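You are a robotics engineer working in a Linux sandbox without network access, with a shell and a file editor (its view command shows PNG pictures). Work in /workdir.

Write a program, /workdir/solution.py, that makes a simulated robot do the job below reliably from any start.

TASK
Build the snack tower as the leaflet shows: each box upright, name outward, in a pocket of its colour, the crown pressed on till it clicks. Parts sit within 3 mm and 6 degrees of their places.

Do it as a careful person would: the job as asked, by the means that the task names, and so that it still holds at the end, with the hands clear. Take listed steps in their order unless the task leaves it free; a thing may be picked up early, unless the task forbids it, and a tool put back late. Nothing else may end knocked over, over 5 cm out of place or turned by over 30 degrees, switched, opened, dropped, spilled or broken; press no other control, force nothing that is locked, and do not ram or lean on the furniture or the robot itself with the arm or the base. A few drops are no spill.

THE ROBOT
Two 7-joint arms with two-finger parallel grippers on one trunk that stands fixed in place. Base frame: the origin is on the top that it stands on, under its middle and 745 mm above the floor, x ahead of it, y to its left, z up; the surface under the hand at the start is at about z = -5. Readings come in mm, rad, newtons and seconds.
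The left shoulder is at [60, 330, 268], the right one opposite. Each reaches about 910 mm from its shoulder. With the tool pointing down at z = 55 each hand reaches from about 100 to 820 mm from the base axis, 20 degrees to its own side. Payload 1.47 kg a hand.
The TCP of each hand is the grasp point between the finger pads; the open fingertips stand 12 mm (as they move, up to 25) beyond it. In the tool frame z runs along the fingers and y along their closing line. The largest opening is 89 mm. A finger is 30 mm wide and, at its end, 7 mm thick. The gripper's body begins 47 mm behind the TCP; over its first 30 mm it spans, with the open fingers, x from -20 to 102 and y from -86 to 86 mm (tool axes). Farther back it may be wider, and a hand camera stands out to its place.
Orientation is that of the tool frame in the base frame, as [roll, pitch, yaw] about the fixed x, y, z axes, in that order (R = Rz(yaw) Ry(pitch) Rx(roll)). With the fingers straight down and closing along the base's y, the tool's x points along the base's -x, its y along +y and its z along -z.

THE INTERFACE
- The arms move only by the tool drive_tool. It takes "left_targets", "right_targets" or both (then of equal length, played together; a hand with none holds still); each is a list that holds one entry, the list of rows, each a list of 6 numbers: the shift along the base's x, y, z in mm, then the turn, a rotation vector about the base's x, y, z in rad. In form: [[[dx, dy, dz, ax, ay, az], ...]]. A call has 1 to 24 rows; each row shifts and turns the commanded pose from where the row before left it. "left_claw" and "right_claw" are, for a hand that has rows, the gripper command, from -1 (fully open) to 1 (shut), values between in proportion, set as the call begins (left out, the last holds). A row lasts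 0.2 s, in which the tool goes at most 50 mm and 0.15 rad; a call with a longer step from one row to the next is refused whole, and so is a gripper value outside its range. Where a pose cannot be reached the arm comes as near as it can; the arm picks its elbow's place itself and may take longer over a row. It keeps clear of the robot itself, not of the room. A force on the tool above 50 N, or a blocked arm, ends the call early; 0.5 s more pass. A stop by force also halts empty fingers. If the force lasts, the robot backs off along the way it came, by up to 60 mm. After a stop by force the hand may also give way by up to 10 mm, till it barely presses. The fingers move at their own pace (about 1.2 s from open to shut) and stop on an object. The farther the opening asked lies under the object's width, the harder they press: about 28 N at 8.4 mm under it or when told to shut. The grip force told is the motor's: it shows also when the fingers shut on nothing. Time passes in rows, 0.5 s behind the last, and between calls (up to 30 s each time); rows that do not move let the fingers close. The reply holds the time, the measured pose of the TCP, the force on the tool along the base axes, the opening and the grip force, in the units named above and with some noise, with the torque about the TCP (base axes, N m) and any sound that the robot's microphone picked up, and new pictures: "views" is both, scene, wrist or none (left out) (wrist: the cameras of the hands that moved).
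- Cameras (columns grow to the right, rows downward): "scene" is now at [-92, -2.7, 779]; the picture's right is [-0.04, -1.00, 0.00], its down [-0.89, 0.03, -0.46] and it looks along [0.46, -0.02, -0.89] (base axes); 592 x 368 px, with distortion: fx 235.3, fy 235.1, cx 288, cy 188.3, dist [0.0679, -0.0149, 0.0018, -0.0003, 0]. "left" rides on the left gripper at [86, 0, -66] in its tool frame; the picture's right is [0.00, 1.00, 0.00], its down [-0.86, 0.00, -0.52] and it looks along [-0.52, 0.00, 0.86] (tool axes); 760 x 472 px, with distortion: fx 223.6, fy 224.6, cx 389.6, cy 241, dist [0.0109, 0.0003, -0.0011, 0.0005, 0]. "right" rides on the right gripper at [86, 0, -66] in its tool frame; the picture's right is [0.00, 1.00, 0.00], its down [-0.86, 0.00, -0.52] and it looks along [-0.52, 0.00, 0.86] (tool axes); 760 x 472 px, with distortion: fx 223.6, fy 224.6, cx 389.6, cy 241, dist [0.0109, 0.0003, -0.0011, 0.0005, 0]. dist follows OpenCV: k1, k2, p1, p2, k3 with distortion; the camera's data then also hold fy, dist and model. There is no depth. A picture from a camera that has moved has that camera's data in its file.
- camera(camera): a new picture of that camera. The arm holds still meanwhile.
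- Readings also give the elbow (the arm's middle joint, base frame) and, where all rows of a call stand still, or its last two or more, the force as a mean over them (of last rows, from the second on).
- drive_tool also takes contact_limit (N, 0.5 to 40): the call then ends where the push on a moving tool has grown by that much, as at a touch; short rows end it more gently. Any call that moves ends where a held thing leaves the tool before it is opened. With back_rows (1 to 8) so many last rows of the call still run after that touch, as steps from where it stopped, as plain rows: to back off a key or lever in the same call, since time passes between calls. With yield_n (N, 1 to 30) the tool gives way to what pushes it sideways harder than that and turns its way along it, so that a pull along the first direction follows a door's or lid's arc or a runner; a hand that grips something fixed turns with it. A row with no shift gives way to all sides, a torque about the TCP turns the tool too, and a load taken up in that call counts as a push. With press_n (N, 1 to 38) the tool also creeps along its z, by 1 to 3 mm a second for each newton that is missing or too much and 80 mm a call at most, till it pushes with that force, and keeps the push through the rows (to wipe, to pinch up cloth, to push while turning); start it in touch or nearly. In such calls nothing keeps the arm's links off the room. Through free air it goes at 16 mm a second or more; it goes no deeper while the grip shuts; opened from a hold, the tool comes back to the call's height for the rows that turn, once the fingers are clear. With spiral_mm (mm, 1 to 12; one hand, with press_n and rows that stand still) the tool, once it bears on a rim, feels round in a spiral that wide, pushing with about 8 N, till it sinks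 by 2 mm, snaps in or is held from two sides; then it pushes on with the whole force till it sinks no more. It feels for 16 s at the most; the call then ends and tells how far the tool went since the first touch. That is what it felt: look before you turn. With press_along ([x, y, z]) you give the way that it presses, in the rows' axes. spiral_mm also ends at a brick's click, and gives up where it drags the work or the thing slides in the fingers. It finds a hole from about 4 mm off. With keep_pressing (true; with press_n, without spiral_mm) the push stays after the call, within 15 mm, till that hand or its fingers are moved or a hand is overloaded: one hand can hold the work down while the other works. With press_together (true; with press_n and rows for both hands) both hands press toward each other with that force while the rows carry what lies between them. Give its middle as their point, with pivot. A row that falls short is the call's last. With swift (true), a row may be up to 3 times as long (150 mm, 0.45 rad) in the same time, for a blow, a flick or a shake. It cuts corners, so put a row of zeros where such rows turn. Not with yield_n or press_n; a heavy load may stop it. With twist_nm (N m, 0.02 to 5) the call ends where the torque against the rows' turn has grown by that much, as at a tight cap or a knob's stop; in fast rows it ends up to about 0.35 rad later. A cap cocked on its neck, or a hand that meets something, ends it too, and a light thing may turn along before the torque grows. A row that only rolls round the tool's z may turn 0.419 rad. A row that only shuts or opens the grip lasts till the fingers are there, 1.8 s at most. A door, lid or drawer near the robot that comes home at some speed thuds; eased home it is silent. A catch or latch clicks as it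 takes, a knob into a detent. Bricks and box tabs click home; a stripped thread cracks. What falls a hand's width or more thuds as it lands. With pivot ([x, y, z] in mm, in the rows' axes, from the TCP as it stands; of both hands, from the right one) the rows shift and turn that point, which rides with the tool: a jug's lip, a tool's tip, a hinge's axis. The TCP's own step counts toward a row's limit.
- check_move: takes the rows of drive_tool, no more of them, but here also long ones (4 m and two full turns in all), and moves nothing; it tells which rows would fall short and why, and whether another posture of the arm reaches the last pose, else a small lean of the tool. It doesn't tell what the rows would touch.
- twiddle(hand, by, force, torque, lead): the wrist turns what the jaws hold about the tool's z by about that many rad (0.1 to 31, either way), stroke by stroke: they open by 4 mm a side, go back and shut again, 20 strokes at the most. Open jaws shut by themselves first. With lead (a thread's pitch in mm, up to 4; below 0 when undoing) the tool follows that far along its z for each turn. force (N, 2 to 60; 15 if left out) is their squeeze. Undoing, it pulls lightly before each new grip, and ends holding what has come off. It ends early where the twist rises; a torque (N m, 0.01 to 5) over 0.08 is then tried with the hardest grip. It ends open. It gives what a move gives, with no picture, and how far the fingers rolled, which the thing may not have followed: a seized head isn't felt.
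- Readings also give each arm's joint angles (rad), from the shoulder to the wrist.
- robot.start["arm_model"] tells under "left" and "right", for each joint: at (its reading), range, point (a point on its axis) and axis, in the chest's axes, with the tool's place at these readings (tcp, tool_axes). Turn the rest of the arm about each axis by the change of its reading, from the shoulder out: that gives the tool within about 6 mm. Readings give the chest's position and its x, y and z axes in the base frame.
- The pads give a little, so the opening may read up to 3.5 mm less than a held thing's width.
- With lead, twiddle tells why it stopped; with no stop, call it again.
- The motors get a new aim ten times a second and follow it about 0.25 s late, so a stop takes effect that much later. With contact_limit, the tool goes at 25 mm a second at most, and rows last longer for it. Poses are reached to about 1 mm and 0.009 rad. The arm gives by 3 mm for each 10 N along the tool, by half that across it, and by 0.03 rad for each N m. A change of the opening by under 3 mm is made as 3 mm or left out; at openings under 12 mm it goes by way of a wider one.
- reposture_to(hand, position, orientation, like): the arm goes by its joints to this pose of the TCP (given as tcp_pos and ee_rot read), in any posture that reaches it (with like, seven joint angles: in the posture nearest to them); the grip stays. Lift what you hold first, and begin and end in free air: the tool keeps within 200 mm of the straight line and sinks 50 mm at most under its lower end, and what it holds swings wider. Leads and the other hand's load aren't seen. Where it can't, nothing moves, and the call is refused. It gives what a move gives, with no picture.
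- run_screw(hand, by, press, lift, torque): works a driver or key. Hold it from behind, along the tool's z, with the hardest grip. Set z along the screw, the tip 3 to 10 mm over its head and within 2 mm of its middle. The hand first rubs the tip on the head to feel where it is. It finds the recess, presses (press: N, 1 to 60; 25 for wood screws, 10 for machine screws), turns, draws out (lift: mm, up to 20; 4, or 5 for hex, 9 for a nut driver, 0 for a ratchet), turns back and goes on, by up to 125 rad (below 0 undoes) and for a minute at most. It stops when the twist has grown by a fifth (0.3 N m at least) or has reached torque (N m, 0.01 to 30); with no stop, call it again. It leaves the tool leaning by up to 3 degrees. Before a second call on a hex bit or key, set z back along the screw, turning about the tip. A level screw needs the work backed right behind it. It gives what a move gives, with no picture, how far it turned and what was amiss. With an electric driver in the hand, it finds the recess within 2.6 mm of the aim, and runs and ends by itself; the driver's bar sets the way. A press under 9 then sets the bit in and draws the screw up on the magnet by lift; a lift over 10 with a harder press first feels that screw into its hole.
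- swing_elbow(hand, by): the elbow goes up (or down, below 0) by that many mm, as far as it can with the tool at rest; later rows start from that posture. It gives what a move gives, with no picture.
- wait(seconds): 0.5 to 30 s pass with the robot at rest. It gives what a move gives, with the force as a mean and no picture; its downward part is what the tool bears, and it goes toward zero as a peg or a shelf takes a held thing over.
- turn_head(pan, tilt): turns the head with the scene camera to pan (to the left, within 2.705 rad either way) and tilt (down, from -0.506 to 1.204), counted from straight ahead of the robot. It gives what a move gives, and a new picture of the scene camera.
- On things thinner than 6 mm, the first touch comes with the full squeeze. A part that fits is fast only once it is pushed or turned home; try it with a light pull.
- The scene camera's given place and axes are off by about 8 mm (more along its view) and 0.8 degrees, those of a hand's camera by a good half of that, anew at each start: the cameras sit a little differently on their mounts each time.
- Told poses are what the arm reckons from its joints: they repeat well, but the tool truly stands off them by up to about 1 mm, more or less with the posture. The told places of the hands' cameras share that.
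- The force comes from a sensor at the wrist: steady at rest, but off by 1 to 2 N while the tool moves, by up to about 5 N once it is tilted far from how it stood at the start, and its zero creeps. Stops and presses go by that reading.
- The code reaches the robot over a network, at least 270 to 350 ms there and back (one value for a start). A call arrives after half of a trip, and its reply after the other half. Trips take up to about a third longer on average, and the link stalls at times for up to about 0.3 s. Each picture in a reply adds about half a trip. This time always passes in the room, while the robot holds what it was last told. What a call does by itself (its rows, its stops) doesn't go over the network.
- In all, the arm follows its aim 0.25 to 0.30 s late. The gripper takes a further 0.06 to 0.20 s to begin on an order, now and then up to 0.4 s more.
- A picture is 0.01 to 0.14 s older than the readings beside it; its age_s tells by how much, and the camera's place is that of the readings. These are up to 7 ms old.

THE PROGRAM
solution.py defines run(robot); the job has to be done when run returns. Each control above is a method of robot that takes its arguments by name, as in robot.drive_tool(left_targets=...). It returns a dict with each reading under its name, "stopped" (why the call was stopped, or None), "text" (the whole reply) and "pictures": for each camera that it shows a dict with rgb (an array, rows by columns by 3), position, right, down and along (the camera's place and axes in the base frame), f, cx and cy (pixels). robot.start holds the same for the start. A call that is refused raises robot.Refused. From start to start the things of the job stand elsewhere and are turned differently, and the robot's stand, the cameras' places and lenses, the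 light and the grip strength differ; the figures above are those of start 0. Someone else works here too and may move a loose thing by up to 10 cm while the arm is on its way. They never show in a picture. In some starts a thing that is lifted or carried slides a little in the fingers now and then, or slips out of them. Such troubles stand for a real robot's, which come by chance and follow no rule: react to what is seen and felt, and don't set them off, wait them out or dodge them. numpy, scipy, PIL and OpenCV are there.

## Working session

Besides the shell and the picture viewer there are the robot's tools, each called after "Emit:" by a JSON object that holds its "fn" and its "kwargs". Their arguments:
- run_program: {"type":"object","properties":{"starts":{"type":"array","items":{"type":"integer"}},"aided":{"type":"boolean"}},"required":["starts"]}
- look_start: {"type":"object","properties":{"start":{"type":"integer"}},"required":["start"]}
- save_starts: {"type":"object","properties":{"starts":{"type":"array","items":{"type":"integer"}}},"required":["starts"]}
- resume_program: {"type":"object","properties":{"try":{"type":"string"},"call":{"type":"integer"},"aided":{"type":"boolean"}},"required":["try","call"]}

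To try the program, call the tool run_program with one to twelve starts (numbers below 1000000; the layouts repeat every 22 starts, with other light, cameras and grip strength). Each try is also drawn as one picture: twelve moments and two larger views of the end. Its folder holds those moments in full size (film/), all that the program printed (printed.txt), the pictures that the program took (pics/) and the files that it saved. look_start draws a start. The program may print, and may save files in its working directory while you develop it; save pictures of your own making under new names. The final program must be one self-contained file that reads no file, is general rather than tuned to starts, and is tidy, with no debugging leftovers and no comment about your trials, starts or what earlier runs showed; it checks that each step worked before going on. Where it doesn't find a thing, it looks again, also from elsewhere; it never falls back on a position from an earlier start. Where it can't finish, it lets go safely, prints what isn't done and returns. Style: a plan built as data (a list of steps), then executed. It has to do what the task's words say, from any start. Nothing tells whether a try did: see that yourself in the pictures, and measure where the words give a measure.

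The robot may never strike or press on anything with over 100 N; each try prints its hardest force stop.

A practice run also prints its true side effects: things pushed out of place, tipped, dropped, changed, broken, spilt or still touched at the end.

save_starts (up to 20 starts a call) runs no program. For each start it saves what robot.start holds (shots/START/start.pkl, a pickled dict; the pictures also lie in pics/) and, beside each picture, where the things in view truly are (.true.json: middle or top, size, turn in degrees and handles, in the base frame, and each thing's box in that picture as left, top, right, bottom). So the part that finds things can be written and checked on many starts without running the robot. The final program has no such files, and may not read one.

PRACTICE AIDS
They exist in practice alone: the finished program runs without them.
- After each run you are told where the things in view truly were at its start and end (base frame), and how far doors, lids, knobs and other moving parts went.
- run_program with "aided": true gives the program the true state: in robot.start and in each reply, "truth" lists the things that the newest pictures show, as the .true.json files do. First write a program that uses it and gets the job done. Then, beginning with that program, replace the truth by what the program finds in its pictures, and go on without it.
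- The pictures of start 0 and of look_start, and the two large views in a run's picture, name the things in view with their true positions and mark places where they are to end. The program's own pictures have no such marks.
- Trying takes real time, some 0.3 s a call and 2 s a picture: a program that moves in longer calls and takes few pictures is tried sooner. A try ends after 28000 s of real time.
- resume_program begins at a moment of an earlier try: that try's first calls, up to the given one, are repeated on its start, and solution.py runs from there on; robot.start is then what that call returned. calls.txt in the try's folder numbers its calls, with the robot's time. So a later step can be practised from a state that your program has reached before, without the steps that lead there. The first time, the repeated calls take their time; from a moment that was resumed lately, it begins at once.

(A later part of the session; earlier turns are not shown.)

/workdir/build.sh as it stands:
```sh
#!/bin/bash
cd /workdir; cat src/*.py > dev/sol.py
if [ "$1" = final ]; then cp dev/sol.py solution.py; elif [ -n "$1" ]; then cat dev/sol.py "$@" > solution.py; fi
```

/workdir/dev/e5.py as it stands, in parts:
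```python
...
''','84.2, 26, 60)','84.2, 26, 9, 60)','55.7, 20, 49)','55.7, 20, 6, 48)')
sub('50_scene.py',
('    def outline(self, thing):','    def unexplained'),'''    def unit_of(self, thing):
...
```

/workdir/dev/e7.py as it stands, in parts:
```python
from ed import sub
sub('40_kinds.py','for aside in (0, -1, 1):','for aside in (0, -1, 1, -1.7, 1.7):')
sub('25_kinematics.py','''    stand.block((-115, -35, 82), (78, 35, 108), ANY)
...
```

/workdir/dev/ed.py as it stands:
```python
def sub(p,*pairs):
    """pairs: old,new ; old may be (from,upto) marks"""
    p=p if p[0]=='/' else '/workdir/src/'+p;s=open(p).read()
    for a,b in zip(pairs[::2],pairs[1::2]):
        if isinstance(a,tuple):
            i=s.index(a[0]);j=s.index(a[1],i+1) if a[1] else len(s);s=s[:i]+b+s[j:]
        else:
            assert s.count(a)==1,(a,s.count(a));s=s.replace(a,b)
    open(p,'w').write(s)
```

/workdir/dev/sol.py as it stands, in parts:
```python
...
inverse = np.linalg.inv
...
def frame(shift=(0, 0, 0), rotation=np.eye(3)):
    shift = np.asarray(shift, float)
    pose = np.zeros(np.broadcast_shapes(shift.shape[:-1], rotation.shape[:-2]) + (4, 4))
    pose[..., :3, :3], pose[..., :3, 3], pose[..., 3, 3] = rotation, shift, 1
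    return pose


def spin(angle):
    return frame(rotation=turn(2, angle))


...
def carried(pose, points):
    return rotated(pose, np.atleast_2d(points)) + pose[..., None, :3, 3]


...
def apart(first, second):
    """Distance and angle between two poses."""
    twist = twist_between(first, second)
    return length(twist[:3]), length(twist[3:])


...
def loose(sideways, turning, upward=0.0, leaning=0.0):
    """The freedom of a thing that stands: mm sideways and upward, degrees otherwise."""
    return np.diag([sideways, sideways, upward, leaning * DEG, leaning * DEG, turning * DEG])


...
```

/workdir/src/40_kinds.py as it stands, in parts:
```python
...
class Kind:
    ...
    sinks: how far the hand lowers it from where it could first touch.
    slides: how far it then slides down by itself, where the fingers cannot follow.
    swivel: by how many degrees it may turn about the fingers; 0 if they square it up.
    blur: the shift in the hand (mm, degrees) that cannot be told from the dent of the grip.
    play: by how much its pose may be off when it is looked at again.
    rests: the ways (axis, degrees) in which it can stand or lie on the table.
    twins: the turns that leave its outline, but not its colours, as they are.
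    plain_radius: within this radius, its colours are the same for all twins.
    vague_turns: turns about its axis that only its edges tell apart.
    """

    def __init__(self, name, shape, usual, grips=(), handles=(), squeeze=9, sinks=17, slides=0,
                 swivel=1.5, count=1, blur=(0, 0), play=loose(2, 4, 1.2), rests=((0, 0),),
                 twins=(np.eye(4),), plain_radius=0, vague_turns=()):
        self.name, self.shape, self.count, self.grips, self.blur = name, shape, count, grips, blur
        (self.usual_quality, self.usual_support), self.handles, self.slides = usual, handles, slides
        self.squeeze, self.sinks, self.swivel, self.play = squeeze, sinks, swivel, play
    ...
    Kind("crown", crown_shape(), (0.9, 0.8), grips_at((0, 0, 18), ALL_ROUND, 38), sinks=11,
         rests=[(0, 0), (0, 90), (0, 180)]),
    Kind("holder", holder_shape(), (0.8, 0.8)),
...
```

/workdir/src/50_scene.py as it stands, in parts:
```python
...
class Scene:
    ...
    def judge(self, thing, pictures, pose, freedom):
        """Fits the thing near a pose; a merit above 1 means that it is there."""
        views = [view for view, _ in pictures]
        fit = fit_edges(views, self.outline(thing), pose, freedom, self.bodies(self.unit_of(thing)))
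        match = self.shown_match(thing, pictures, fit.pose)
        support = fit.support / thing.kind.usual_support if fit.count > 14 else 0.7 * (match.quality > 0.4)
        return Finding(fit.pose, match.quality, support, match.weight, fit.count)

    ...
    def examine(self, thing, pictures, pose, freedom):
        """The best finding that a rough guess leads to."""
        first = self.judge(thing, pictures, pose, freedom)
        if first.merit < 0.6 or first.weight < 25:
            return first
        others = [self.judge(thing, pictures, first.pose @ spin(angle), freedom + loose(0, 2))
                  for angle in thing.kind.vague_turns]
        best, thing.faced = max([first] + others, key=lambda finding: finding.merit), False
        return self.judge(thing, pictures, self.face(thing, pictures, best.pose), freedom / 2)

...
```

```bash
cd /workdir && cat src/80_builder.py
```

```text
# ---------------------------------------------------------------- doing the job

SURVEY = [("left", 400, 330, 180), ("left", 330, 130, -140), ("left", 430, 40, -70),
          ("left", 400, 200, 25), ("right", 270, -610, 150), ("right", 450, -330, 180),
          ("right", 330, -130, 140), ("right", 450, -480, 20)]
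ATTEMPTS = 20
NUDGES = [(0, 0), (0, 0), (0, 1.3), (0, -1.3), (1.3, 0), (-1.3, 0), (1.5, 1.5), (-1.5, -1.5),
          (1.5, -1.5), (-1.5, 1.5), (0, 2.7), (0, -2.7), (2.7, 0), (-2.7, 0)]


class Builder:
    """Carries out the steps of the plan."""

    def __init__(self, robot):
        self.rig, self.scene = Rig(robot), Scene()
        self.planner = Planner(self.scene)
        self.done, self.surveys, self.origin = [], 0, None

    # Moving about and looking

    def travel(self, arm, joints):
        """Takes an arm to a posture through free air, with the other arm out of the way."""
        if joints is not PARKED:
            self.park(arm.other)
        arm.withdraw()
        hand = hand_balls(round(arm.gap))
        if arm.load:
            hand = np.r_[hand, carried_balls(arm.held, arm.load.shape.beads)]
        route = find_route(Space(self.scene, [arm.load]), arm.side, arm.joints, joints, hand,
                           robot_balls(arm.other.side, arm.other.joints))
        if route is None:
            raise OutOfReach(f"there is no clear way for the {arm.side} arm")
        try:
            for posture in route:
                arm.go(posture)
        except Blocked:
            self.scene.fence = self.scene.fence - 60
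            for thing in self.scene.known([arm.load]):
                self.scene.fence_in(thing)
            raise

    def park(self, arm):
        if abs(arm.joints - PARKED).max() > 0.2:
            self.travel(arm, PARKED)

    def view_from(self, side, joints):
        arm = self.rig.arms[side]
        self.travel(arm, joints)
        if arm.gap < 88:
            arm.set_gap(89)
        return arm.look()

    def survey_views(self, paired):
        """Views of the whole table, each time from other angles."""
        views, aside = [], (0, 25, -25)[self.surveys % 3]
        self.surveys += 1
        for side, x, y, heading in SURVEY:
            tool = frame((x, y, 320), turn(2, (heading + aside) * DEG) @ DOWN)
            joints = joints_for(side, tool)
            if joints is not None and Space(self.scene).room(robot_balls(side, joints)[3:]) > 10:
                with suppress(OutOfReach):
                    pair = [self.view_from(side, joints)]
                    if paired:
                        self.rig.arms[side].glide(tool @ frame(40 * Y))
                        pair.append(self.rig.arms[side].look())
                    views += pair
        return views

    def views_around(self, point, sides=SIDES):
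        """Near views of a point from up to three sides."""
        views = []
        for heading in CHANCE.uniform(0, 2 * np.pi) + 2 * np.pi * spread(3, 1):
            for side, joints in self.planner.lookouts(point, heading, sides):
                with suppress(OutOfReach):
                    views.append(self.view_from(side, joints))
                    break
        return views

    def view_tower(self, part):
        """Finds the tower anew in views from all sides of one of its parts."""
        views = self.views_around(part.pose[:3, 3] + 30 * Z)
        self.scene.tower_in_doubt = not views or not self.scene.find_tower(views)
        if self.scene.tower_in_doubt:
            raise Setback("the tower is not to be seen")
        return views

    def find(self, thing):
        """Looks for a thing around where it was last seen, then all over the table."""
        scene, thing.pose = self.scene, None
        if thing.last_place is not None:
            point = np.r_[thing.last_place[:2], scene.table]
            scene.search(thing, self.views_around(point), scene.spots(point))
        if thing.pose is None:
            scene.search(thing, self.survey_views(False), scene.spots())
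        if thing.pose is None:
            raise Setback(f"the {thing.name} is nowhere to be seen")

    # Handling the parts

    @contextmanager
    def visit(self, arm, station):
        """Brings the arm over a station; one that proves out of reach is not planned again."""
        try:
            self.travel(arm, station.joints)
            arm.check_reach(station.tool)
            arm.way_out = arm.tool
            yield
        except OutOfReach:
            self.planner.failures.append((arm.side, station.tool))
            raise

    def arm_for(self, move):
        if move is None:
            self.planner.failures.clear()
            raise Setback("no hand can get at the part")
        return self.rig.arms[move.side]

    def approach(self, arm, move):
        """Looks at the thing twice on the way down to it; returns the tool's pose in the grip."""
        scene, thing, station = self.scene, move.source.thing, move.pick
        for distance in (35, 0):
            view = arm.look()
            if thing.seat:
                self.check_site(thing.seat, view)
            found = thing.seat or scene.track(thing, [view], facing=True)
            if not found:
                scene.forget(thing)
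            if scene.review(view, [thing]) or not found:
                raise Setback("a part is no longer where it was")
            tool = thing.pose @ move.grip.tool
            if not is_near(tool, station.tool, 6, 10):
                raise Setback(f"the {thing.name} stands otherwise than it did")
            if distance:
                arm.glide(frame(distance * station.way) @ tool)
        return tool

    def take(self, arm, move):
        """Closes the hand on a thing."""
        thing, grip, station = move.source.thing, move.grip, move.pick
        arm.set_gap(station.opening)
        with self.visit(arm, station):
            tool = self.approach(arm, move)
            if arm.feel(tool, 5) and not is_near(arm.tool, tool, 3, 3):
                raise OutOfReach(f"the hand met something beside the {thing.name}")
            arm.way_out = frame(HOVER * station.way) @ tool
            arm.set_gap(grip.width - thing.kind.squeeze)
            if not arm.is_gripping() or not -5 < arm.gap - grip.width < 5 + grip.slack:
                arm.set_gap(station.opening)
                self.scene.forget(thing)
                raise OutOfReach(f"the hand missed the {thing.name}")
        offset = (inverse(arm.tool) @ tool)[:3, 3] * (1, 0, 1)
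        arm.load, arm.held, self.origin = thing, frame(offset) @ inverse(grip.tool), thing.pose
        thing.parent, thing.seat, self.rig.clicked = None, None, False

    def sight(self, arm, site):
        """Sees how the load sits in the hand; returns the tool's pose that puts it at the site."""
        scene, thing, view = self.scene, arm.load, arm.look()
        held = scene.track_in_hand(thing, view, arm.held)
        arm.held = arm.held if held is None else held
        if site.seat is None:
            return site.pose @ inverse(arm.held)
        if held is None:
            raise OutOfReach(f"the {thing.name} has shifted in the hand")
        self.check_site(site.seat, view)
        return frame(thing.kind.slides * Z) @ scene.seat_pose(site.seat) @ inverse(arm.held)

    def check_site(self, seat, view):
        under = self.scene.the(seat.step.sighted_by)
        if not self.scene.track(under, [view], loose(1, 1, 1)):
            self.scene.tower_in_doubt = True
            raise OutOfReach(f"the {under.name} is no longer where it was")

    def sink(self, arm, tool):
        """Lowers the load from just above its seat; tells whether it went all the way in.

        A hoop that catches is not felt, but it is seen to swivel in the fingers.
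        """
        thing, home = arm.load, tool[2, 3] + 5.5
        caught = arm.feel(frame((thing.kind.sinks - 5) * Z) @ tool, 1.2, 3)
        if "hoop" in thing.name and not caught:
            arm.feel(frame(max(thing.kind.sinks - 14, 0) * Z) @ tool, 2, 3)
            held = self.scene.track_in_hand(thing, arm.look(), arm.held)
            caught = held is None or apart(held, arm.held)[1] > 3 * DEG
        if thing.kind.slides:
            return not caught and is_near(arm.tool, tool, 1.5, 2)
        if not caught:
            arm.feel(frame(-4 * Z) @ tool, 2, 4)
        if thing.name in ("drum", "tier") and arm.tool[2, 3] > home:
            arm.drive([np.zeros(6)] * 3, press_n=8, spiral_mm=4, press_along=[0, 0, -1])
            arm.aim = arm.tool[:3, 3]
        return arm.tool[2, 3] < home

    def lower(self, arm, site, station):
        """Lowers the load until it rests; if it misses its seat, tries again a little to each side."""
        thing = arm.load
        above = frame(((thing.kind.sinks if site.seat or thing.name == "topper" else 2) + 6) * Z)
        tool = self.sight(arm, site)
        if not is_near(tool, station.tool, 15, 20):
            raise Setback(f"the {thing.name} has shifted in the hand")
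        arm.feel(above @ tool, 5)
        for nudge in NUDGES:
            tool = frame(site.pose[:3, :2] @ nudge) @ self.sight(arm, site)
            if not is_near(frame(arm.aim, arm.tool[:3, :3]), above @ tool, 0.3, 0.5):
                arm.glide(frame(np.r_[tool[:2, 3], arm.aim[2]], tool[:3, :3]))
            if site.seat is None:
                arm.feel(frame(-4 * Z) @ tool, 2, 4)
            if site.seat is None or self.sink(arm, tool):
                return
            arm.glide(above @ tool)
        raise OutOfReach(f"the {thing.name} does not go down")

    def let_go(self, arm, site, station):
        """Opens the hand, draws it back and checks that the thing stands at the site."""
        scene, thing, arm.load = self.scene, arm.load, None
        scene.move(thing, arm.tool @ arm.held)
        arm.way_out = frame(arm.aim + HOVER * station.way, arm.tool[:3, :3])
        arm.set_gap(station.opening)
        arm.withdraw()
        view = arm.look()
        if site.seat:
            self.check_site(site.seat, view)
        scene.move(thing, scene.seat_pose(site.seat) if site.seat else site.pose)
        is_hidden = site.seat and "hoop" in thing.name
        if not (is_hidden or self.rig.clicked or scene.track(thing, [view])):
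            scene.forget(thing)
            raise Setback(f"the {thing.name} did not stay where it was put")
        if site.seat:
            scene.settle(thing, site.seat)

    def put(self, arm, site, station):
        with self.visit(arm, station):
            self.lower(arm, site, station)
        self.let_go(arm, site, station)

    def carry(self, move):
        arm = self.arm_for(move)
        self.take(arm, move)
        self.put(arm, move.goal, move.place)

    def slide(self, move, lift):
        """Moves a thing a short way, lifting it by so many mm only."""
        arm = self.arm_for(move)
        self.take(arm, move)
        tool = frame(arm.aim + lift * Z, arm.tool[:3, :3])
        arm.glide(tool)
        twist = twist_between(move.source.pose, move.goal.pose)
        for share in np.linspace(0, 1, int(length(twist[3:]) / 0.25) + 2)[1:]:
            arm.feel(nudged(move.source.pose, share * twist) @ inverse(move.source.pose) @ tool, 5)
        arm.feel(frame(-(lift + 3) * Z) @ arm.tool, 2, 8)
        self.let_go(arm, move.goal, move.place)

    def set_aside(self, arm):
        """Puts the load back where it came from, or else on a free spot."""
        thing, grips = arm.load, [Grip(inverse(arm.held), arm.gap + 2, 0)]
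        self.scene.move(thing, self.origin)
        origin, _ = self.planner.sites(thing, grips=grips)
        others = self.planner.free_sites(origin, [arm.side], self.origin[:3, 3], thing.kind.rests)
        for site in chain([origin], *others):
            if np.isfinite(site.least_costs[0]) and site.station(arm.side, 0):
                return self.put(arm, site, site.station(arm.side, 0))
        raise Setback(f"there is no place to put the {thing.name} down")

    def empty_hands(self):
        for arm in self.rig.arms.values():
            arm.withdraw()
            if arm.load:
                self.set_aside(arm)

    def recover(self):
        """Empties the hands, finds what is missing and puts back what has left its seat."""
        self.empty_hands()
        if self.scene.tower_in_doubt:
            self.view_tower(self.scene.the("base"))
        for thing in self.scene.things:
            if thing.pose is None or not (thing.faced or thing.seat or thing.name == "base"):
                self.find(thing)
        for step in self.done:
            if step.action == "fit":
                self.fit(step)

    # The actions of the plan

    def survey(self, step):
        """Finds the parts and the clutter, and calibrates the cameras on the base."""
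        scene, views = self.scene, self.survey_views(True)
        if not scene.read_survey(views):
            raise Setback(f"there is no base to be seen on the {step.part}")
        for side in SIDES[::-1]:
            views += self.views_around(scene.the("base").pose[:3, 3], [side])
        scene.refine(views)

    def stand(self, step):
        """Slides the base clear of the robot if need be, and chooses its front."""
        move = self.planner.base_shift()
        if move:
            self.slide(move, 6)
        self.scene.move(self.scene.the(step.part), self.planner.base_front())

    def fit(self, step):
        """Brings all parts of a kind into their seats."""
        for _ in range(ATTEMPTS):
            things = [thing for thing in self.scene.named(step.part) if thing.seat is None]
            if not things:
                return
            things = [thing for thing in things if self.scene.is_on_tower(thing)] or things
            move = self.planner.next_move(things, self.scene.free_seats(step))
            if move is None:
                self.scene.forget(things[0])
            self.carry(move)
        raise Setback(f"the {step.part} does not come to sit right")

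    def inspect(self, step):
        """Checks that a part, and those fitted to it, are in their seats."""
        part = self.scene.the(step.part)
        for thing in self.scene.check_seats(part, self.view_tower(part)):
            raise Setback(f"a {thing.name} is out of its seat")

    def centre(self, step):
        """Shifts a part that has play in its seat until it sits in the middle."""
        thing = self.scene.the(step.part)
        for distance, degrees in ((1.8, 3.5), (2, 4), (2.3, 5), (2.7, 5.5)):
            self.inspect(step)
            source, _ = self.planner.sites(thing, grips=thing.kind.handles)
            goal = source.moved(self.scene.seat_pose(thing.seat), thing.seat)
            if is_near(frame(thing.pose[:3, 3] * (1, 1, 0) + goal.pose[2, 3] * Z, thing.pose[:3, :3]),
                       goal.pose, distance, degrees):
                return
            self.slide(self.planner.best_move([(source, goal)]), 2.5)
        raise Setback(f"the {thing.name} does not stay in the middle")

    def press(self, step):
        """Presses on the part with shut fingers until it clicks."""
        thing = self.scene.the(step.part)
        top = thing.shape.points[:, 2].max()
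        site, _ = self.planner.sites(thing, grips=grips_at(top * Z, ALL_ROUND, 0, depth=-4, most=0))
        if not self.rig.clicked:
            move = self.planner.best_move([(site, site)])
            arm = self.arm_for(move)
            arm.set_gap(0)
            with self.visit(arm, move.pick):
                arm.feel(frame(-8 * Z) @ self.approach(arm, move), 5)
                rest, touch = arm.reading("ft_force")[2], arm.reading("tcp_pos")
                for _ in range(30):
                    drift = arm.reading("tcp_pos") - touch
                    if self.rig.clicked or arm.reading("ft_force")[2] - rest > 40 or length(drift) > 9:
                        break
                    arm.drive([np.r_[-0.5 * drift[:2], -1.3, 0, 0, 0]])
                arm.withdraw()
        if not self.rig.clicked:
            self.scene.tower_in_doubt = True
            raise Setback(f"the {thing.name} did not click")

    def do(self, step):
        """Carries out a step, mending setbacks; tells whether that worked."""
        for _ in range(ATTEMPTS):
            try:
                if self.done:
                    self.recover()
                getattr(self, step.action)(step)
                self.done.append(step)
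                return True
            except Setback as setback:
                print(f"{step.action} {step.part}: {setback}")
        return False

    def retire(self):
        """Sets down whatever is still held and takes the hands away."""
        for _ in range(3):
            with suppress(Setback):
                self.empty_hands()
        for arm in self.rig.arms.values():
            with suppress(Setback):
                if arm.load:
                    arm.load, arm.way_out = None, arm.tool
                    arm.feel(frame((self.scene.table + 30 - arm.aim[2]) * Z) @ arm.tool, 5, 3)
                    arm.set_gap(arm.gap + 14)
                self.park(arm)


def run(robot):
    builder = Builder(robot)
    try:
        for step in PLAN:
            if not builder.do(step):
                break
    finally:
        builder.retire()
    undone = [f"{step.action} {step.part}" for step in PLAN[len(builder.done):]]
    print("Not done: " + ", ".join(undone) if undone else "The tower is built.")
```

```bash
cd /workdir && cat dev/t57.py dev/t54.py; cat dev/drop.py; cat dev/p1all.sh; grep -n "def crown_shape" -A32 src/20_shapes.py
```

```text
from t54 import *
import re
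ims=[]
for s in (0,1,2,5,8,12,13,14,17,21):
    l=[x for x in open(f'/workdir/runs/027_start{s}/trace.txt') if 'SEARCH crown' in x][0];N=eval(re.search(r'\[.*?\]',l)[0]);i=test(f'027_start{s}',N,'crown')
    if s in (0,1,8,13):ims+=i
mont(ims,'/tmp/a.png',cols=8,flip=False)
from d import *
import sol
J=[];_e=Scene.examine
def ex(s,t,p,pose,fr):
    r=_e(s,t,p,pose,fr);J.append((r,fr[2,2]));return r
Scene.examine=ex
def test(run,N,name,show=True):
    R=Run(run);sc=R.scene(N[0]);V=[R.view(n) for n in N];t=[t for t in sc.named(name) if t.pose is None][0];J.clear();t0=time.time()
    for v in V:sc.review(v,[])
    sc.detect(name,V,sc.spots(np.r_[t.last_place[:2],sc.table]),True)
    o=[]
    for k in (0,1,2):
        f=max([r for r,z in J if z==k],key=lambda f:f.merit*min(1,f.weight/60),default=None)
        if f:o.append('%d: q%.2f s%.2f w%d n%d %s'%(k,f.quality,f.support,f.weight,f.count,xyzw(f.pose).round().astype(int)))
    print(run[9:],'%ds'%(time.time()-t0),t.pose is not None,' | '.join(o),flush=True)
    P=t.pose if t.pose is not None else max(J,key=lambda x:x[0].merit)[0].pose
    return [overlay(v,t.shape,P,sc.bodies([t]),200,text=run[9:]+' '+str(t.pose is not None)) for v in V[:2]]
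if __name__=='__main__':
    ims=[]
    for s,N in ((1,(49,50,51)),(3,(41,42)),(5,(53,54,55)),(13,(51,52)),(14,(50,51,52)),(21,(46,47,48)),(17,(45,46,47)),(17,(73,74,75))):ims+=test(f'027_start{s}',N,'topper')
    mont(ims,'/tmp/a.png',cols=8,flip=False)

# ---- dev: emulated slips
_DR=dict(seen=[],at=None,rng=None)
def _release(arm,way):
    _p('   DROP call',_N[0],arm.load.name,(arm.tool@arm.held)[:3,3],way)
    arm.drive([np.r_[way,0,0,0]]*2,**{arm.side+'_claw':float(np.clip(1-(arm.gap+22)/44.5,-1,1))})
_put0,_go0=Builder.put,Arm.go
def _put(self,arm,site,station):
    if _DR['rng'] is None:_DR['rng']=np.random.default_rng(int(abs(sum(self.rig.robot.start['left_tcp_pos'])*10)+abs(self.rig.robot.start['right_tcp_pos'][0]*1000))+SEED)
    t,rng=arm.load,_DR['rng']
    if t not in _DR['seen']:
        _DR['seen'].append(t)
        if rng.random()<DROPS.get(t.name,0):
            if rng.random()<LIFT:
                arm.withdraw();_release(arm,5*Z)
            else:
                self.park(arm.other);_DR['at']=rng.uniform(.1,.85)
    _put0(self,arm,site,station)
def _go(self,joints):
    f=_DR['at']
    if f is None or not self.load:return _go0(self,joints)
    _DR['at']=None;q=self.joints;_go0(self,q+f*(joints-q))
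    _release(self,20*unit(arm_at(self.side,q+(f+.05)*(joints-q))[0][:3,3]-arm_at(self.side,q+f*(joints-q))[0][:3,3]))
Builder.put,Arm.go=_put,_go
def _found(r,c,s,t,views,spots):
    _p('   SEARCH',t.name,[v.n for v in views],None if t.pose is None else (t.pose[:3,3],'up',t.pose[2,:3].round(2).tolist(),t.seat and t.seat.turned,t.faced))
_wrap(Scene,'search',_found)
export OMP_NUM_THREADS=1
python p1.py 0 1 2 3 4 5 6 7 8 9 > /tmp/p1a.txt 2>&1 &
python p1.py 10 11 12 13 14 15 16 17 18 19 20 21 > /tmp/p1b.txt 2>&1; wait
cat /tmp/p1a.txt /tmp/p1b.txt | python -c "
import sys,re
for l in sys.stdin:
    p=l.strip().split(' ',4);print(p[:2],len(p[2]),[x for x in (p[4] if len(p)>4 else '').split(' | ') if 'FAIL' in x or 'NOROUTE' in x or re.search(r' c([3-9]\d|2[5-9]|\d\d\d) ',x) or 'small' in x])"
220:def crown_shape():
221-    shape = Shape()
222-    shape.lathe([(5, 0), (16, 0), (18, 6), (19.3, 14), (18, 22), (14, 28.6), (3.2, 30.7)], MAGENTA)
223-    for ring in ((3.2, 30.7), (14, 28.6), (4.6, 0, 0, -1), (16, 0, 0, -1)):
224-        shape.circle(*ring)
225-    shape.rounds += [(18, 5, 22, False), (14, 0, 28.6, False)]
226-    return shape
227-
228-
229-def holder_shape():
230-    shape = Shape()
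231-    shape.block((-25, -25, 0), (25, 25, 12), WOOD)
232-    shape.block((-4.5, -4.5, 12), (4.5, 4.5, 32), ANY, edged=False)
233-    shape.lathe([(52, 0), (44, 0)], BARE)
234-    return shape
235-
236-
237-def topper_shape():
238-    """A stick, its tip at the origin, with a sign of twelve lobes in front of it."""
239-    shape = Shape(pitch=3)
240-    shape.rod(2, 0, 75, STRAW)
241-    for height in (0, 75):
242-        shape.circle(2, height)
243-    centre = 69.5 * Z - 2.5 * Y
244-    disc = lattice(np.arange(-26, 27, 4), [0], np.arange(-26, 27, 4))
245-    shape.add_patches(centre + disc[length(disc) < 24], -16 * Y, MAGENTA)
246-    shape.add_patches(centre + disc[length(disc) < 27], 16 * Y, PALE)
247-    for lobe in 2 * np.pi * spread(12, 1):
248-        axes = turn(1, lobe + np.array([-0.7, 0, 0.7]))
249-        for radius, facing in ((6.8, Y), (4.8, Y), (6.8, -Y)):
250-            points = centre + 20.7 * turn(1, lobe)[:, 0] + radius * axes[..., 0]
251-            shape.add_edges(points, axes[..., 2], averted=facing + 0.12 * Z)
252-    for wide, high in ((24, 11), (19, 19), (11, 24)):
```

```bash
cd /workdir && ./build.sh && cd dev && export OMP_NUM_THREADS=1 && time python t57.py; cat ../src/30_views.py
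```

```text
0 2s True 0: q0.99 s0.53 w1899 n110 [ 170 -260   -4   40    0] | 2: q1.09 s0.62 w1911 n154 [ 163 -266   24   21  152]
1 3s True 0: q0.97 s0.51 w2749 n165 [ 355 -670   -6   52    0] | 2: q1.09 s1.06 w2800 n189 [ 343 -678   14  -40  101]
2 3s True 0: q1.08 s1.09 w2707 n165 [ 502 -466   -6  158    0] | 2: q1.08 s1.15 w2702 n165 [ 502 -466   -7 -141    1]
5 3s True 0: q0.99 s1.00 w2672 n165 [ 330 -584   -8 -135    0] | 2: q0.97 s1.18 w2662 n165 [ 330 -584   -9   34    1]
8 2s True 0: q1.02 s0.48 w1936 n110 [ 360 -398   -1 -113    0] | 2: q1.00 s0.69 w2049 n110 [ 372 -402   10   38   59]
12 3s True 0: q1.08 s1.00 w2676 n165 [ 344 -513   -5  -93    0] | 2: q1.07 s1.20 w2647 n165 [ 343 -513   -6   99    1]
13 3s True 0: q0.94 s0.37 w2899 n165 [ 223 -101    1    4    0] | 2: q1.08 s0.85 w2919 n180 [ 238 -103   18  -92   91]
14 3s True 0: q1.06 s1.12 w2960 n165 [  -7 -521   -9  -58    0] | 2: q1.04 s0.47 w2981 n165 [ -18 -524   -3 -164   46]
17 3s True 0: q1.07 s1.03 w2781 n165 [ 406 -473   -5 -171    0] | 2: q1.07 s1.20 w2770 n165 [ 406 -473   -6  146    1]
21 2s True 0: q-0.61 s0.00 w73 n0 [409 -30  -3  75   0] | 2: q1.09 s1.19 w1903 n55 [295 -40 108 -25   0]

# ---------------------------------------------------------------- pictures

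HUES = {WOOD: (24, 45, 0.18), YELLOW: (45, 85, 0.22), GREEN: (85, 175, 0.07),
        LILAC: (245, 280, 0.1), VIOLET: (280, 306, 0.1), PINK: (325, 378, 0.085),
        MAGENTA: (306, 340, 0.19)}


class Lens:
    """What is learnt about one hand camera: how it sits on its mount and what white looks like."""

    def __init__(self):
        self.error = np.zeros(6)
        self.mount = np.eye(4)
        self.white = np.ones(3, np.float32)

    def shift(self, step):
        self.error = self.error + step
        self.mount = nudged(np.eye(4), self.error)

    def balance(self, views):
        colours = np.concatenate([cv2.blur(view.rgb, (3, 3))[::4, ::4].reshape(-1, 3)
                                  for view in views]).astype(np.float32)
        colours = colours[(colours.max(1) < 248) & (colours.min(1) > 0.45 * np.percentile(colours, 90))]
        self.white = np.median(colours / colours[:, 1:2], 0)


class View:
    """One picture of a hand camera, with the hand and the arms as they stood."""

    def __init__(self, picture, lens, tool, gap, balls):
        axes = np.array([picture[name] for name in ("right", "down", "along")], float).T
        self.told = frame(picture["position"], Rotation.from_matrix(axes).as_matrix())
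        self.focal = np.array([picture["f"], picture.get("fy", picture["f"])], float)
        self.centre = np.array([picture["cx"], picture["cy"]]) - 0.5
        self.distortion = np.array(picture.get("dist", np.zeros(5)), float)
        self.rgb = np.ascontiguousarray(picture["rgb"], np.uint8)
        self.size = np.array(self.rgb.shape[1::-1])
        self.lens, self.tool, self.balls = lens, tool, balls
        self.gap, self.hand = gap, hand_shape(round(gap))

    @property
    def eye(self):
        return self.told @ self.lens.mount

    def project(self, points):
        """Pixels and depths of points."""
        eye = self.eye
        local = (points - eye[:3, 3]) @ eye[:3, :3]
        depth = np.maximum(local[..., 2], 1e-3)
        x, y = (local[..., 0] / depth).clip(-3, 3), (local[..., 1] / depth).clip(-3, 3)
        k1, k2, p1, p2, k3 = self.distortion
        square = np.minimum(x * x + y * y, 5)
        scale = 1 + square * (k1 + square * (k2 + square * k3)) + 2 * (p1 * y + p2 * x)
        bent = np.stack([x * scale + p2 * square, y * scale + p1 * square], -1)
        return bent * self.focal + self.centre, depth

    def shows(self, points, bodies):
        """Which points are in the picture and hidden by neither the robot nor the bodies."""
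        pixels, _ = self.project(points)
        shown = ((pixels > 6) & (pixels < self.size - 7)).all(1)
        eye = self.eye[:3, 3]
        rays, centres = points - eye, self.balls[:, :3] - eye
        ahead = np.clip(unit(rays) @ centres.T, 0, length(rays)[:, None])
        shown &= ((centres ** 2).sum(1) - 2 * ahead * (unit(rays) @ centres.T) + ahead ** 2
                  > self.balls[:, 3] ** 2).all(1)
        for shape, pose, grown in [(self.hand, self.tool, 0.7)] + bodies:
            if shown.any():
                back = inverse(pose)
                shown[shown] = ~shape.hides(carried(back, points[shown]), carried(back, eye), grown)
        return shown

    @cached_property
    def light(self):
        """The picture in proportion to the light, where a blurred edge keeps its place."""
        return self.rgb.astype(np.float32) ** 2 / 255

    @cached_property
    def labels(self):
        """The colour class of each pixel."""
        image = cv2.GaussianBlur(self.rgb.astype(np.float32), (0, 0), 0.8)
        burnt = image > 251
        image /= self.lens.white
        image = np.where(burnt, image.max(2, keepdims=True), image)
        red, green, blue = cv2.split(np.log(image + 8))
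        chroma, hue = cv2.cartToPolar(red - (green + blue) / 2, 0.866 * (green - blue),
                                      angleInDegrees=True)
        labels = np.where(chroma < 0.16, PALE, OTHER).astype(np.uint8)
        for label, (first, last, least) in HUES.items():
            labels[((hue - first) % 360 < last - first) & (chroma > least)] = label
        labels[burnt.any(2) & np.isin(labels, (PALE, OTHER, GREEN))] = GLARE
        columns, rows = self.size // 6
        pixels = lattice(spread(rows, 1), spread(columns, 1))[:, ::-1] * self.size
        rays = np.c_[(pixels - self.centre) / self.focal, np.ones(len(pixels))]
        sinking = np.maximum(-rotated(self.eye, rays)[:, 2], 0.3)
        shown = self.shows(carried(self.eye, rays * (0.8 * self.eye[2, 3] / sinking)[:, None]), [])
        return labels * cv2.resize(shown.reshape(rows, columns).astype(np.uint8), tuple(self.size))

    def read(self, image, points):
        """The values that an image of this view has at points."""
        pixels = (self.project(points)[0] + 0.5).astype(int).clip(0, self.size - 1)
        return image[pixels[..., 1], pixels[..., 0]]

    def blank(self, labels, shape, pose):
        """Marks as unseen the pixels whose colour the shape accounts for."""
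        pixels, depth = self.project(carried(pose, shape.patches[:, :3]))
        inside = ((pixels > 0) & (pixels < self.size - 1)).all(1)
        for colour in set(shape.patches[inside, 6].astype(int)) - {PALE, LABEL, BARE, ANY}:
            own = inside & (shape.patches[:, 6] == colour)
            brush = min(int((shape.pitch / 2 + 2) * self.focal[0] / depth[own].mean()), 20) + 2
            dots = np.rint(pixels[own]).astype(int)
            low, high = np.maximum(dots.min(0) - brush, 0), dots.max(0) + brush + 1
            window = labels[low[1]:high[1], low[0]:high[0]]
            cover = np.zeros_like(window)
            cover[tuple((dots - low).T[::-1])] = 1
            cover = cv2.dilate(cover, np.ones((2 * brush + 1,) * 2, np.uint8))
            window[(cover > 0) & (AGREEMENT[colour, window] > 0)] = UNSEEN


class EdgeSearch:
    """The steps in colour that lie across a shape's edges, near where a pose puts them."""

    def __init__(self, view, shape, pose, reach, bodies):
        eye = view.eye
        points = carried(pose, shape.edges[:, :3])
        ways, edge_on, averted = (rotated(pose, shape.edges[:, k:k + 3]) for k in (3, 6, 9))
        sight = unit(points - eye[:3, 3])
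        keep = abs((sight * edge_on).sum(1)) <= 0.044 * length(np.cross(sight, ways))
        keep &= (abs((sight * ways).sum(1)) < 0.97) & ((sight * averted).sum(1) >= 0)
        keep[keep] = view.shows(points[keep], [(shape, pose, -0.2)] + bodies)
        self.points, ways = points[keep], ways[keep]
        self.count = len(ways)
        if not self.count:
            return
        pixels, depth = view.project(self.points)
        motion = view.project(self.points[:, None] + 0.01 * np.eye(3))[0] - pixels[:, None]
        along = unit(np.einsum("ni,nij->nj", ways, motion))
        across = along[:, ::-1] * (-1, 1)
        self.slopes = 100 * np.einsum("nij,nj->ni", motion, across)
        self.half = int(np.clip(reach * view.focal[0] / np.median(depth), 2, 40) * 2) + 4
        offsets = np.arange(-self.half - 2, self.half + 3) / 2
        profile = 0
        for aside in (-1, 0, 1):
            track = (pixels + aside * along)[:, None] + offsets[:, None] * across[:, None]
            profile += cv2.remap(view.light, track.astype(np.float32), None, cv2.INTER_CUBIC,
                                 borderMode=cv2.BORDER_REPLICATE) / 3
        profile = cv2.GaussianBlur(profile, (7, 1), 1.1)
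        change = length(profile[:, 2:] - profile[:, :-2])
        before, here, after = change[:, :-2], change[:, 1:-1], change[:, 2:]
        contrast = here / (2 * profile[:, 2:-2].mean(2) + 20)
        self.strength = (here > before) * (here >= after) * ((contrast - 0.02) / 0.06).clip(0, 1)
        self.places = offsets[2:-2] + (after - before) / 4 / np.maximum(
            2 * here - before - after, 1e-3)
        self.pixels, self.across = pixels, across

    def jacobian(self, origin):
        """Pixels across each edge for a twist of the shape about the origin."""
        return np.c_[self.slopes, np.cross(self.points - origin, self.slopes)]

    def votes(self, shifts, blur):
        """How many edge points meet a step, for each row of shifts."""
        bell = np.exp(-0.5 * (np.arange(-12, 13) / 2 / blur) ** 2)
        wide = np.pad(self.strength, ((0, 0), (13, 13)))
        near = (np.lib.stride_tricks.sliding_window_view(wide, 25, 1) * bell).max(2)
        index = np.rint(2 * shifts + self.half + 1).clip(0, near.shape[1] - 1).astype(int)
        return near[np.arange(self.count), index].sum(-1)

    def nearest(self, shift, blur):
        """Place and weight of the likeliest step for each edge point after a shift."""
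        weights = self.strength * np.exp(-0.5 * ((self.places - shift[:, None]) / blur) ** 2)
        best = np.arange(self.count), weights.argmax(1)
        return self.places[best], weights[best]


Fit = namedtuple("Fit", "pose support count")


def fit_edges(views, shape, pose, freedom, bodies=()):
    """The pose that lays the shape's edges on those seen.

    The rows of freedom are the twists by which the pose may well be off.
    """
    freedom = freedom[length(freedom) > 0]
    corners = rotated(pose, shape.edges[::5, :3])[:, None]
    doubt = length(freedom[:, :3] + np.cross(freedom[:, 3:], corners)).max()
    total, support, count = np.zeros(len(freedom)), 0.0, 0
    for reach, scales in ((2.5 * doubt, (1, 0.6, 0.3, 0.15)), (2, ())):
        now = nudged(pose, total @ freedom)
        searches = [EdgeSearch(view, shape, now, reach, list(bodies)) for view in views]
        searches = [search for search in searches if search.count]
        count = sum(search.count for search in searches)
        if count < 8:
            return Fit(pose, 0.0, count)
        slopes = [search.jacobian(now[:3, 3]) @ freedom.T for search in searches]
        best = 0 * total[None]
        for scale in scales:
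            tries = np.r_[best, CHANCE.normal(CHANCE.choice(best, 700), scale)]
            votes = sum(search.votes(tries @ slope.T, np.clip(scale * search.half / 16, 0.7, 3))
                        for search, slope in zip(searches, slopes))
            best = tries[np.argsort(0.006 * (tries ** 2).sum(1) - votes / count)[:8]]
        step, matrix = best[0], np.concatenate(slopes)
        for blur in (1.5, 1.2, 1, 0.8, 0.8):
            places, weights = np.concatenate(
                [search.nearest(slope @ step, blur) for search, slope in zip(searches, slopes)], 1)
            weighted = matrix.T * weights
            step = np.linalg.solve(weighted @ matrix + np.eye(len(step)), weighted @ places - total)
        total, support = total + step, weights.mean()
    return Fit(nudged(pose, total @ freedom), support, count)


def loose(sideways, turning, upward=0.0, leaning=0.0):
    """The freedom of a thing that stands: mm sideways and upward, degrees otherwise."""
    return np.diag([sideways, sideways, upward, leaning * DEG, leaning * DEG, turning * DEG])


def free_about(pivot, shift, degrees):
    """The freedom of a thing that may lean any way about a point, given from its origin."""
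    return np.r_[shift * np.eye(3, 6), degrees * DEG * np.c_[np.cross(pivot, np.eye(3)), np.eye(3)]]


def play_in_hand(tool, pose, swivel):
    """The freedom of a thing between the fingers, where it may also swivel by some degrees."""
    axes, lever = tool[:3, :3].T, pose[:3, 3] - carried(tool, 15 * Z)
    twists = np.r_[np.c_[axes, 0 * axes], np.c_[np.cross(axes, lever), axes] * DEG]
    return twists * np.array([1.2, 0.1 * swivel, 1.5, 0.3 * swivel, 3, swivel])[:, None]
real	0m30.346s
user	0m29.345s
sys	0m0.529s
```

View /tmp/a.png

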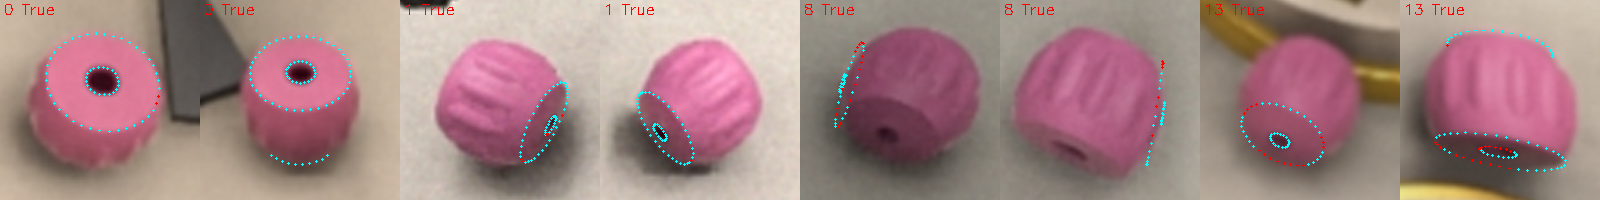

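```bash
cd /workdir/dev && export OMP_NUM_THREADS=1 && python - <<'E'
from ed import sub
sub('50_scene.py','''        others = [self.judge(thing, pictures, first.pose @ spin(angle), freedom + loose(0, 2))
                  for angle in thing.kind.vague_turns]
''','''        turns, middle = spin(thing.kind.vague_turns), frame(carried(first.pose, thing.shape.points).mean(0))
        poses = list(first.pose @ turns)
        if abs(first.pose[2, 2]) < 0.6:
            poses.extend(middle @ turns @ inverse(middle) @ first.pose)
        others = [self.judge(thing, pictures, pose, freedom + loose(0, 2)) for pose in poses]
''')
sub('40_kinds.py','''         rests=[(0, 0), (0, 90), (0, 180)]),''','''         rests=[(0, 0), (0, 98), (0, 180)], vague_turns=range(20, 360, 20)),''',
'''vague_turns: turns about its axis that only its edges tell apart.''','''vague_turns: turns about its axis, or about the vertical, that only its edges tell apart.''')
E
cd .. && ./build.sh && cd dev && time python t57.py
```

```text
0 12s True 0: q1.00 s0.53 w1899 n110 [ 170 -260   -4   80    0] | 2: q1.09 s0.63 w1912 n156 [ 163 -266   24  124  152]
1 25s True 0: q1.01 s0.48 w2723 n165 [ 350 -670   -6  -26    0] | 2: q1.09 s1.05 w2800 n189 [ 343 -678   14  -61  101]
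2 17s True 0: q1.09 s1.10 w2706 n165 [ 502 -466   -6  -91    0] | 2: q1.09 s1.15 w2701 n165 [ 502 -466   -7   92    0]
5 17s True 0: q0.99 s1.00 w2673 n165 [ 330 -584   -8  162    0] | 2: q0.97 s1.18 w2662 n165 [ 330 -584   -9   16    0]
8 14s True 0: q1.02 s0.49 w1936 n110 [ 360 -398   -1  -18    0] | 2: q1.09 s1.09 w1967 n130 [ 368 -385   17  -32   90]
12 18s True 0: q1.08 s1.00 w2649 n165 [ 344 -513   -5  -85    0] | 2: q1.09 s1.20 w2618 n165 [ 344 -513   -6 -116    0]
13 25s True 0: q0.94 s0.38 w2902 n165 [ 223 -101    1  -61    0] | 2: q1.08 s0.85 w2916 n181 [ 238 -103   18  -85   91]
14 23s True 0: q1.08 s1.12 w2961 n165 [  -7 -521   -9  137    0] | 2: q1.06 s0.68 w2791 n168 [   4 -519    4   97   98]
17 19s True 0: q1.07 s1.03 w2780 n165 [ 406 -473   -5   92    0] | 2: q1.08 s1.20 w2768 n165 [ 407 -473   -6 -179    0]
21 12s True 0: q-0.55 s0.00 w77 n0 [395 -42  -3  40   0] | 2: q1.08 s1.20 w1902 n57 [294 -40 107 -57   1]
real	3m8.753s
user	3m5.774s
sys	0m0.668s
```

View /tmp/a.png

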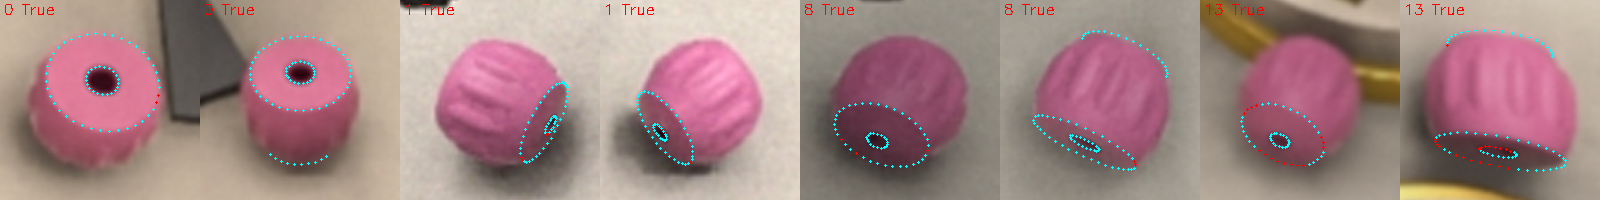

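```bash
cd /workdir && sed -i 's/(0, 98), (0, 180)/(0, 90), (0, 180)/' src/40_kinds.py && ./build.sh && cd dev && export OMP_NUM_THREADS=1 && cat t10.py && (python t10.py 0 1 2 3 4 5 6 7 8 9 10 > /tmp/t10a.txt 2>&1 & python t10.py 11 12 13 14 15 16 17 18 19 20 21 > /tmp/t10b.txt 2>&1; wait; cat /tmp/t10a.txt /tmp/t10b.txt | cut -c1-260)
```

```text
from d import *
for n in map(int,sys.argv[1:]):
    log=pickle.load(open(f'surv/{n}.pkl','rb'));L={'left':Lens(),'right':Lens()};V=views_of(log,L);t0=time.time()
    V=[V[i+j+k] for i in (2,6,10,14) for j in (0,1) for k in (0,2)]
    sc=Scene();o=[];sc.read_survey(V)
    for t in log[0]['reply']['truth']:
        if t['name'] not in NM:continue
        th=[x for x in sc.named(NM[t['name']]) if x.pose is not None];m=90 if 'box' not in t['name'] and 'hoop' not in t['name'] else 360
        d,a=min([apart(x.pose,truepose(t)) for x in th]+[(999,0)]);a=abs((a/DEG+m/2)%m-m/2)
        if d>3 or a>4:o.append('BAD %s %d %d'%(t['name'],d,a))
    print(n,' | '.join(o),round(time.time()-t0),[t.name for t in sc.things if t.pose is None],[t.name for t in sc.things if not t.faced],flush=True)
0  40 [] []
1  37 [] []
2  37 [] []
3 BAD wafer snack box 1 179 38 [] ['yellow box']
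4  35 [] []
5 BAD small ribbon hoop 0 76 34 [] []
6  38 [] []
7  36 [] []
8  38 [] []
9 BAD wafer snack box 3 0 | BAD large ribbon hoop 1 5 36 [] []
10  37 [] []
11 BAD cracker snack box 3 0 41 [] []
12  36 [] []
13  37 [] []
14  38 [] []
15  38 [] []
16  38 [] []
17  38 [] []
18  38 [] []
19  39 [] []
20  39 [] []
21  40 [] []
```

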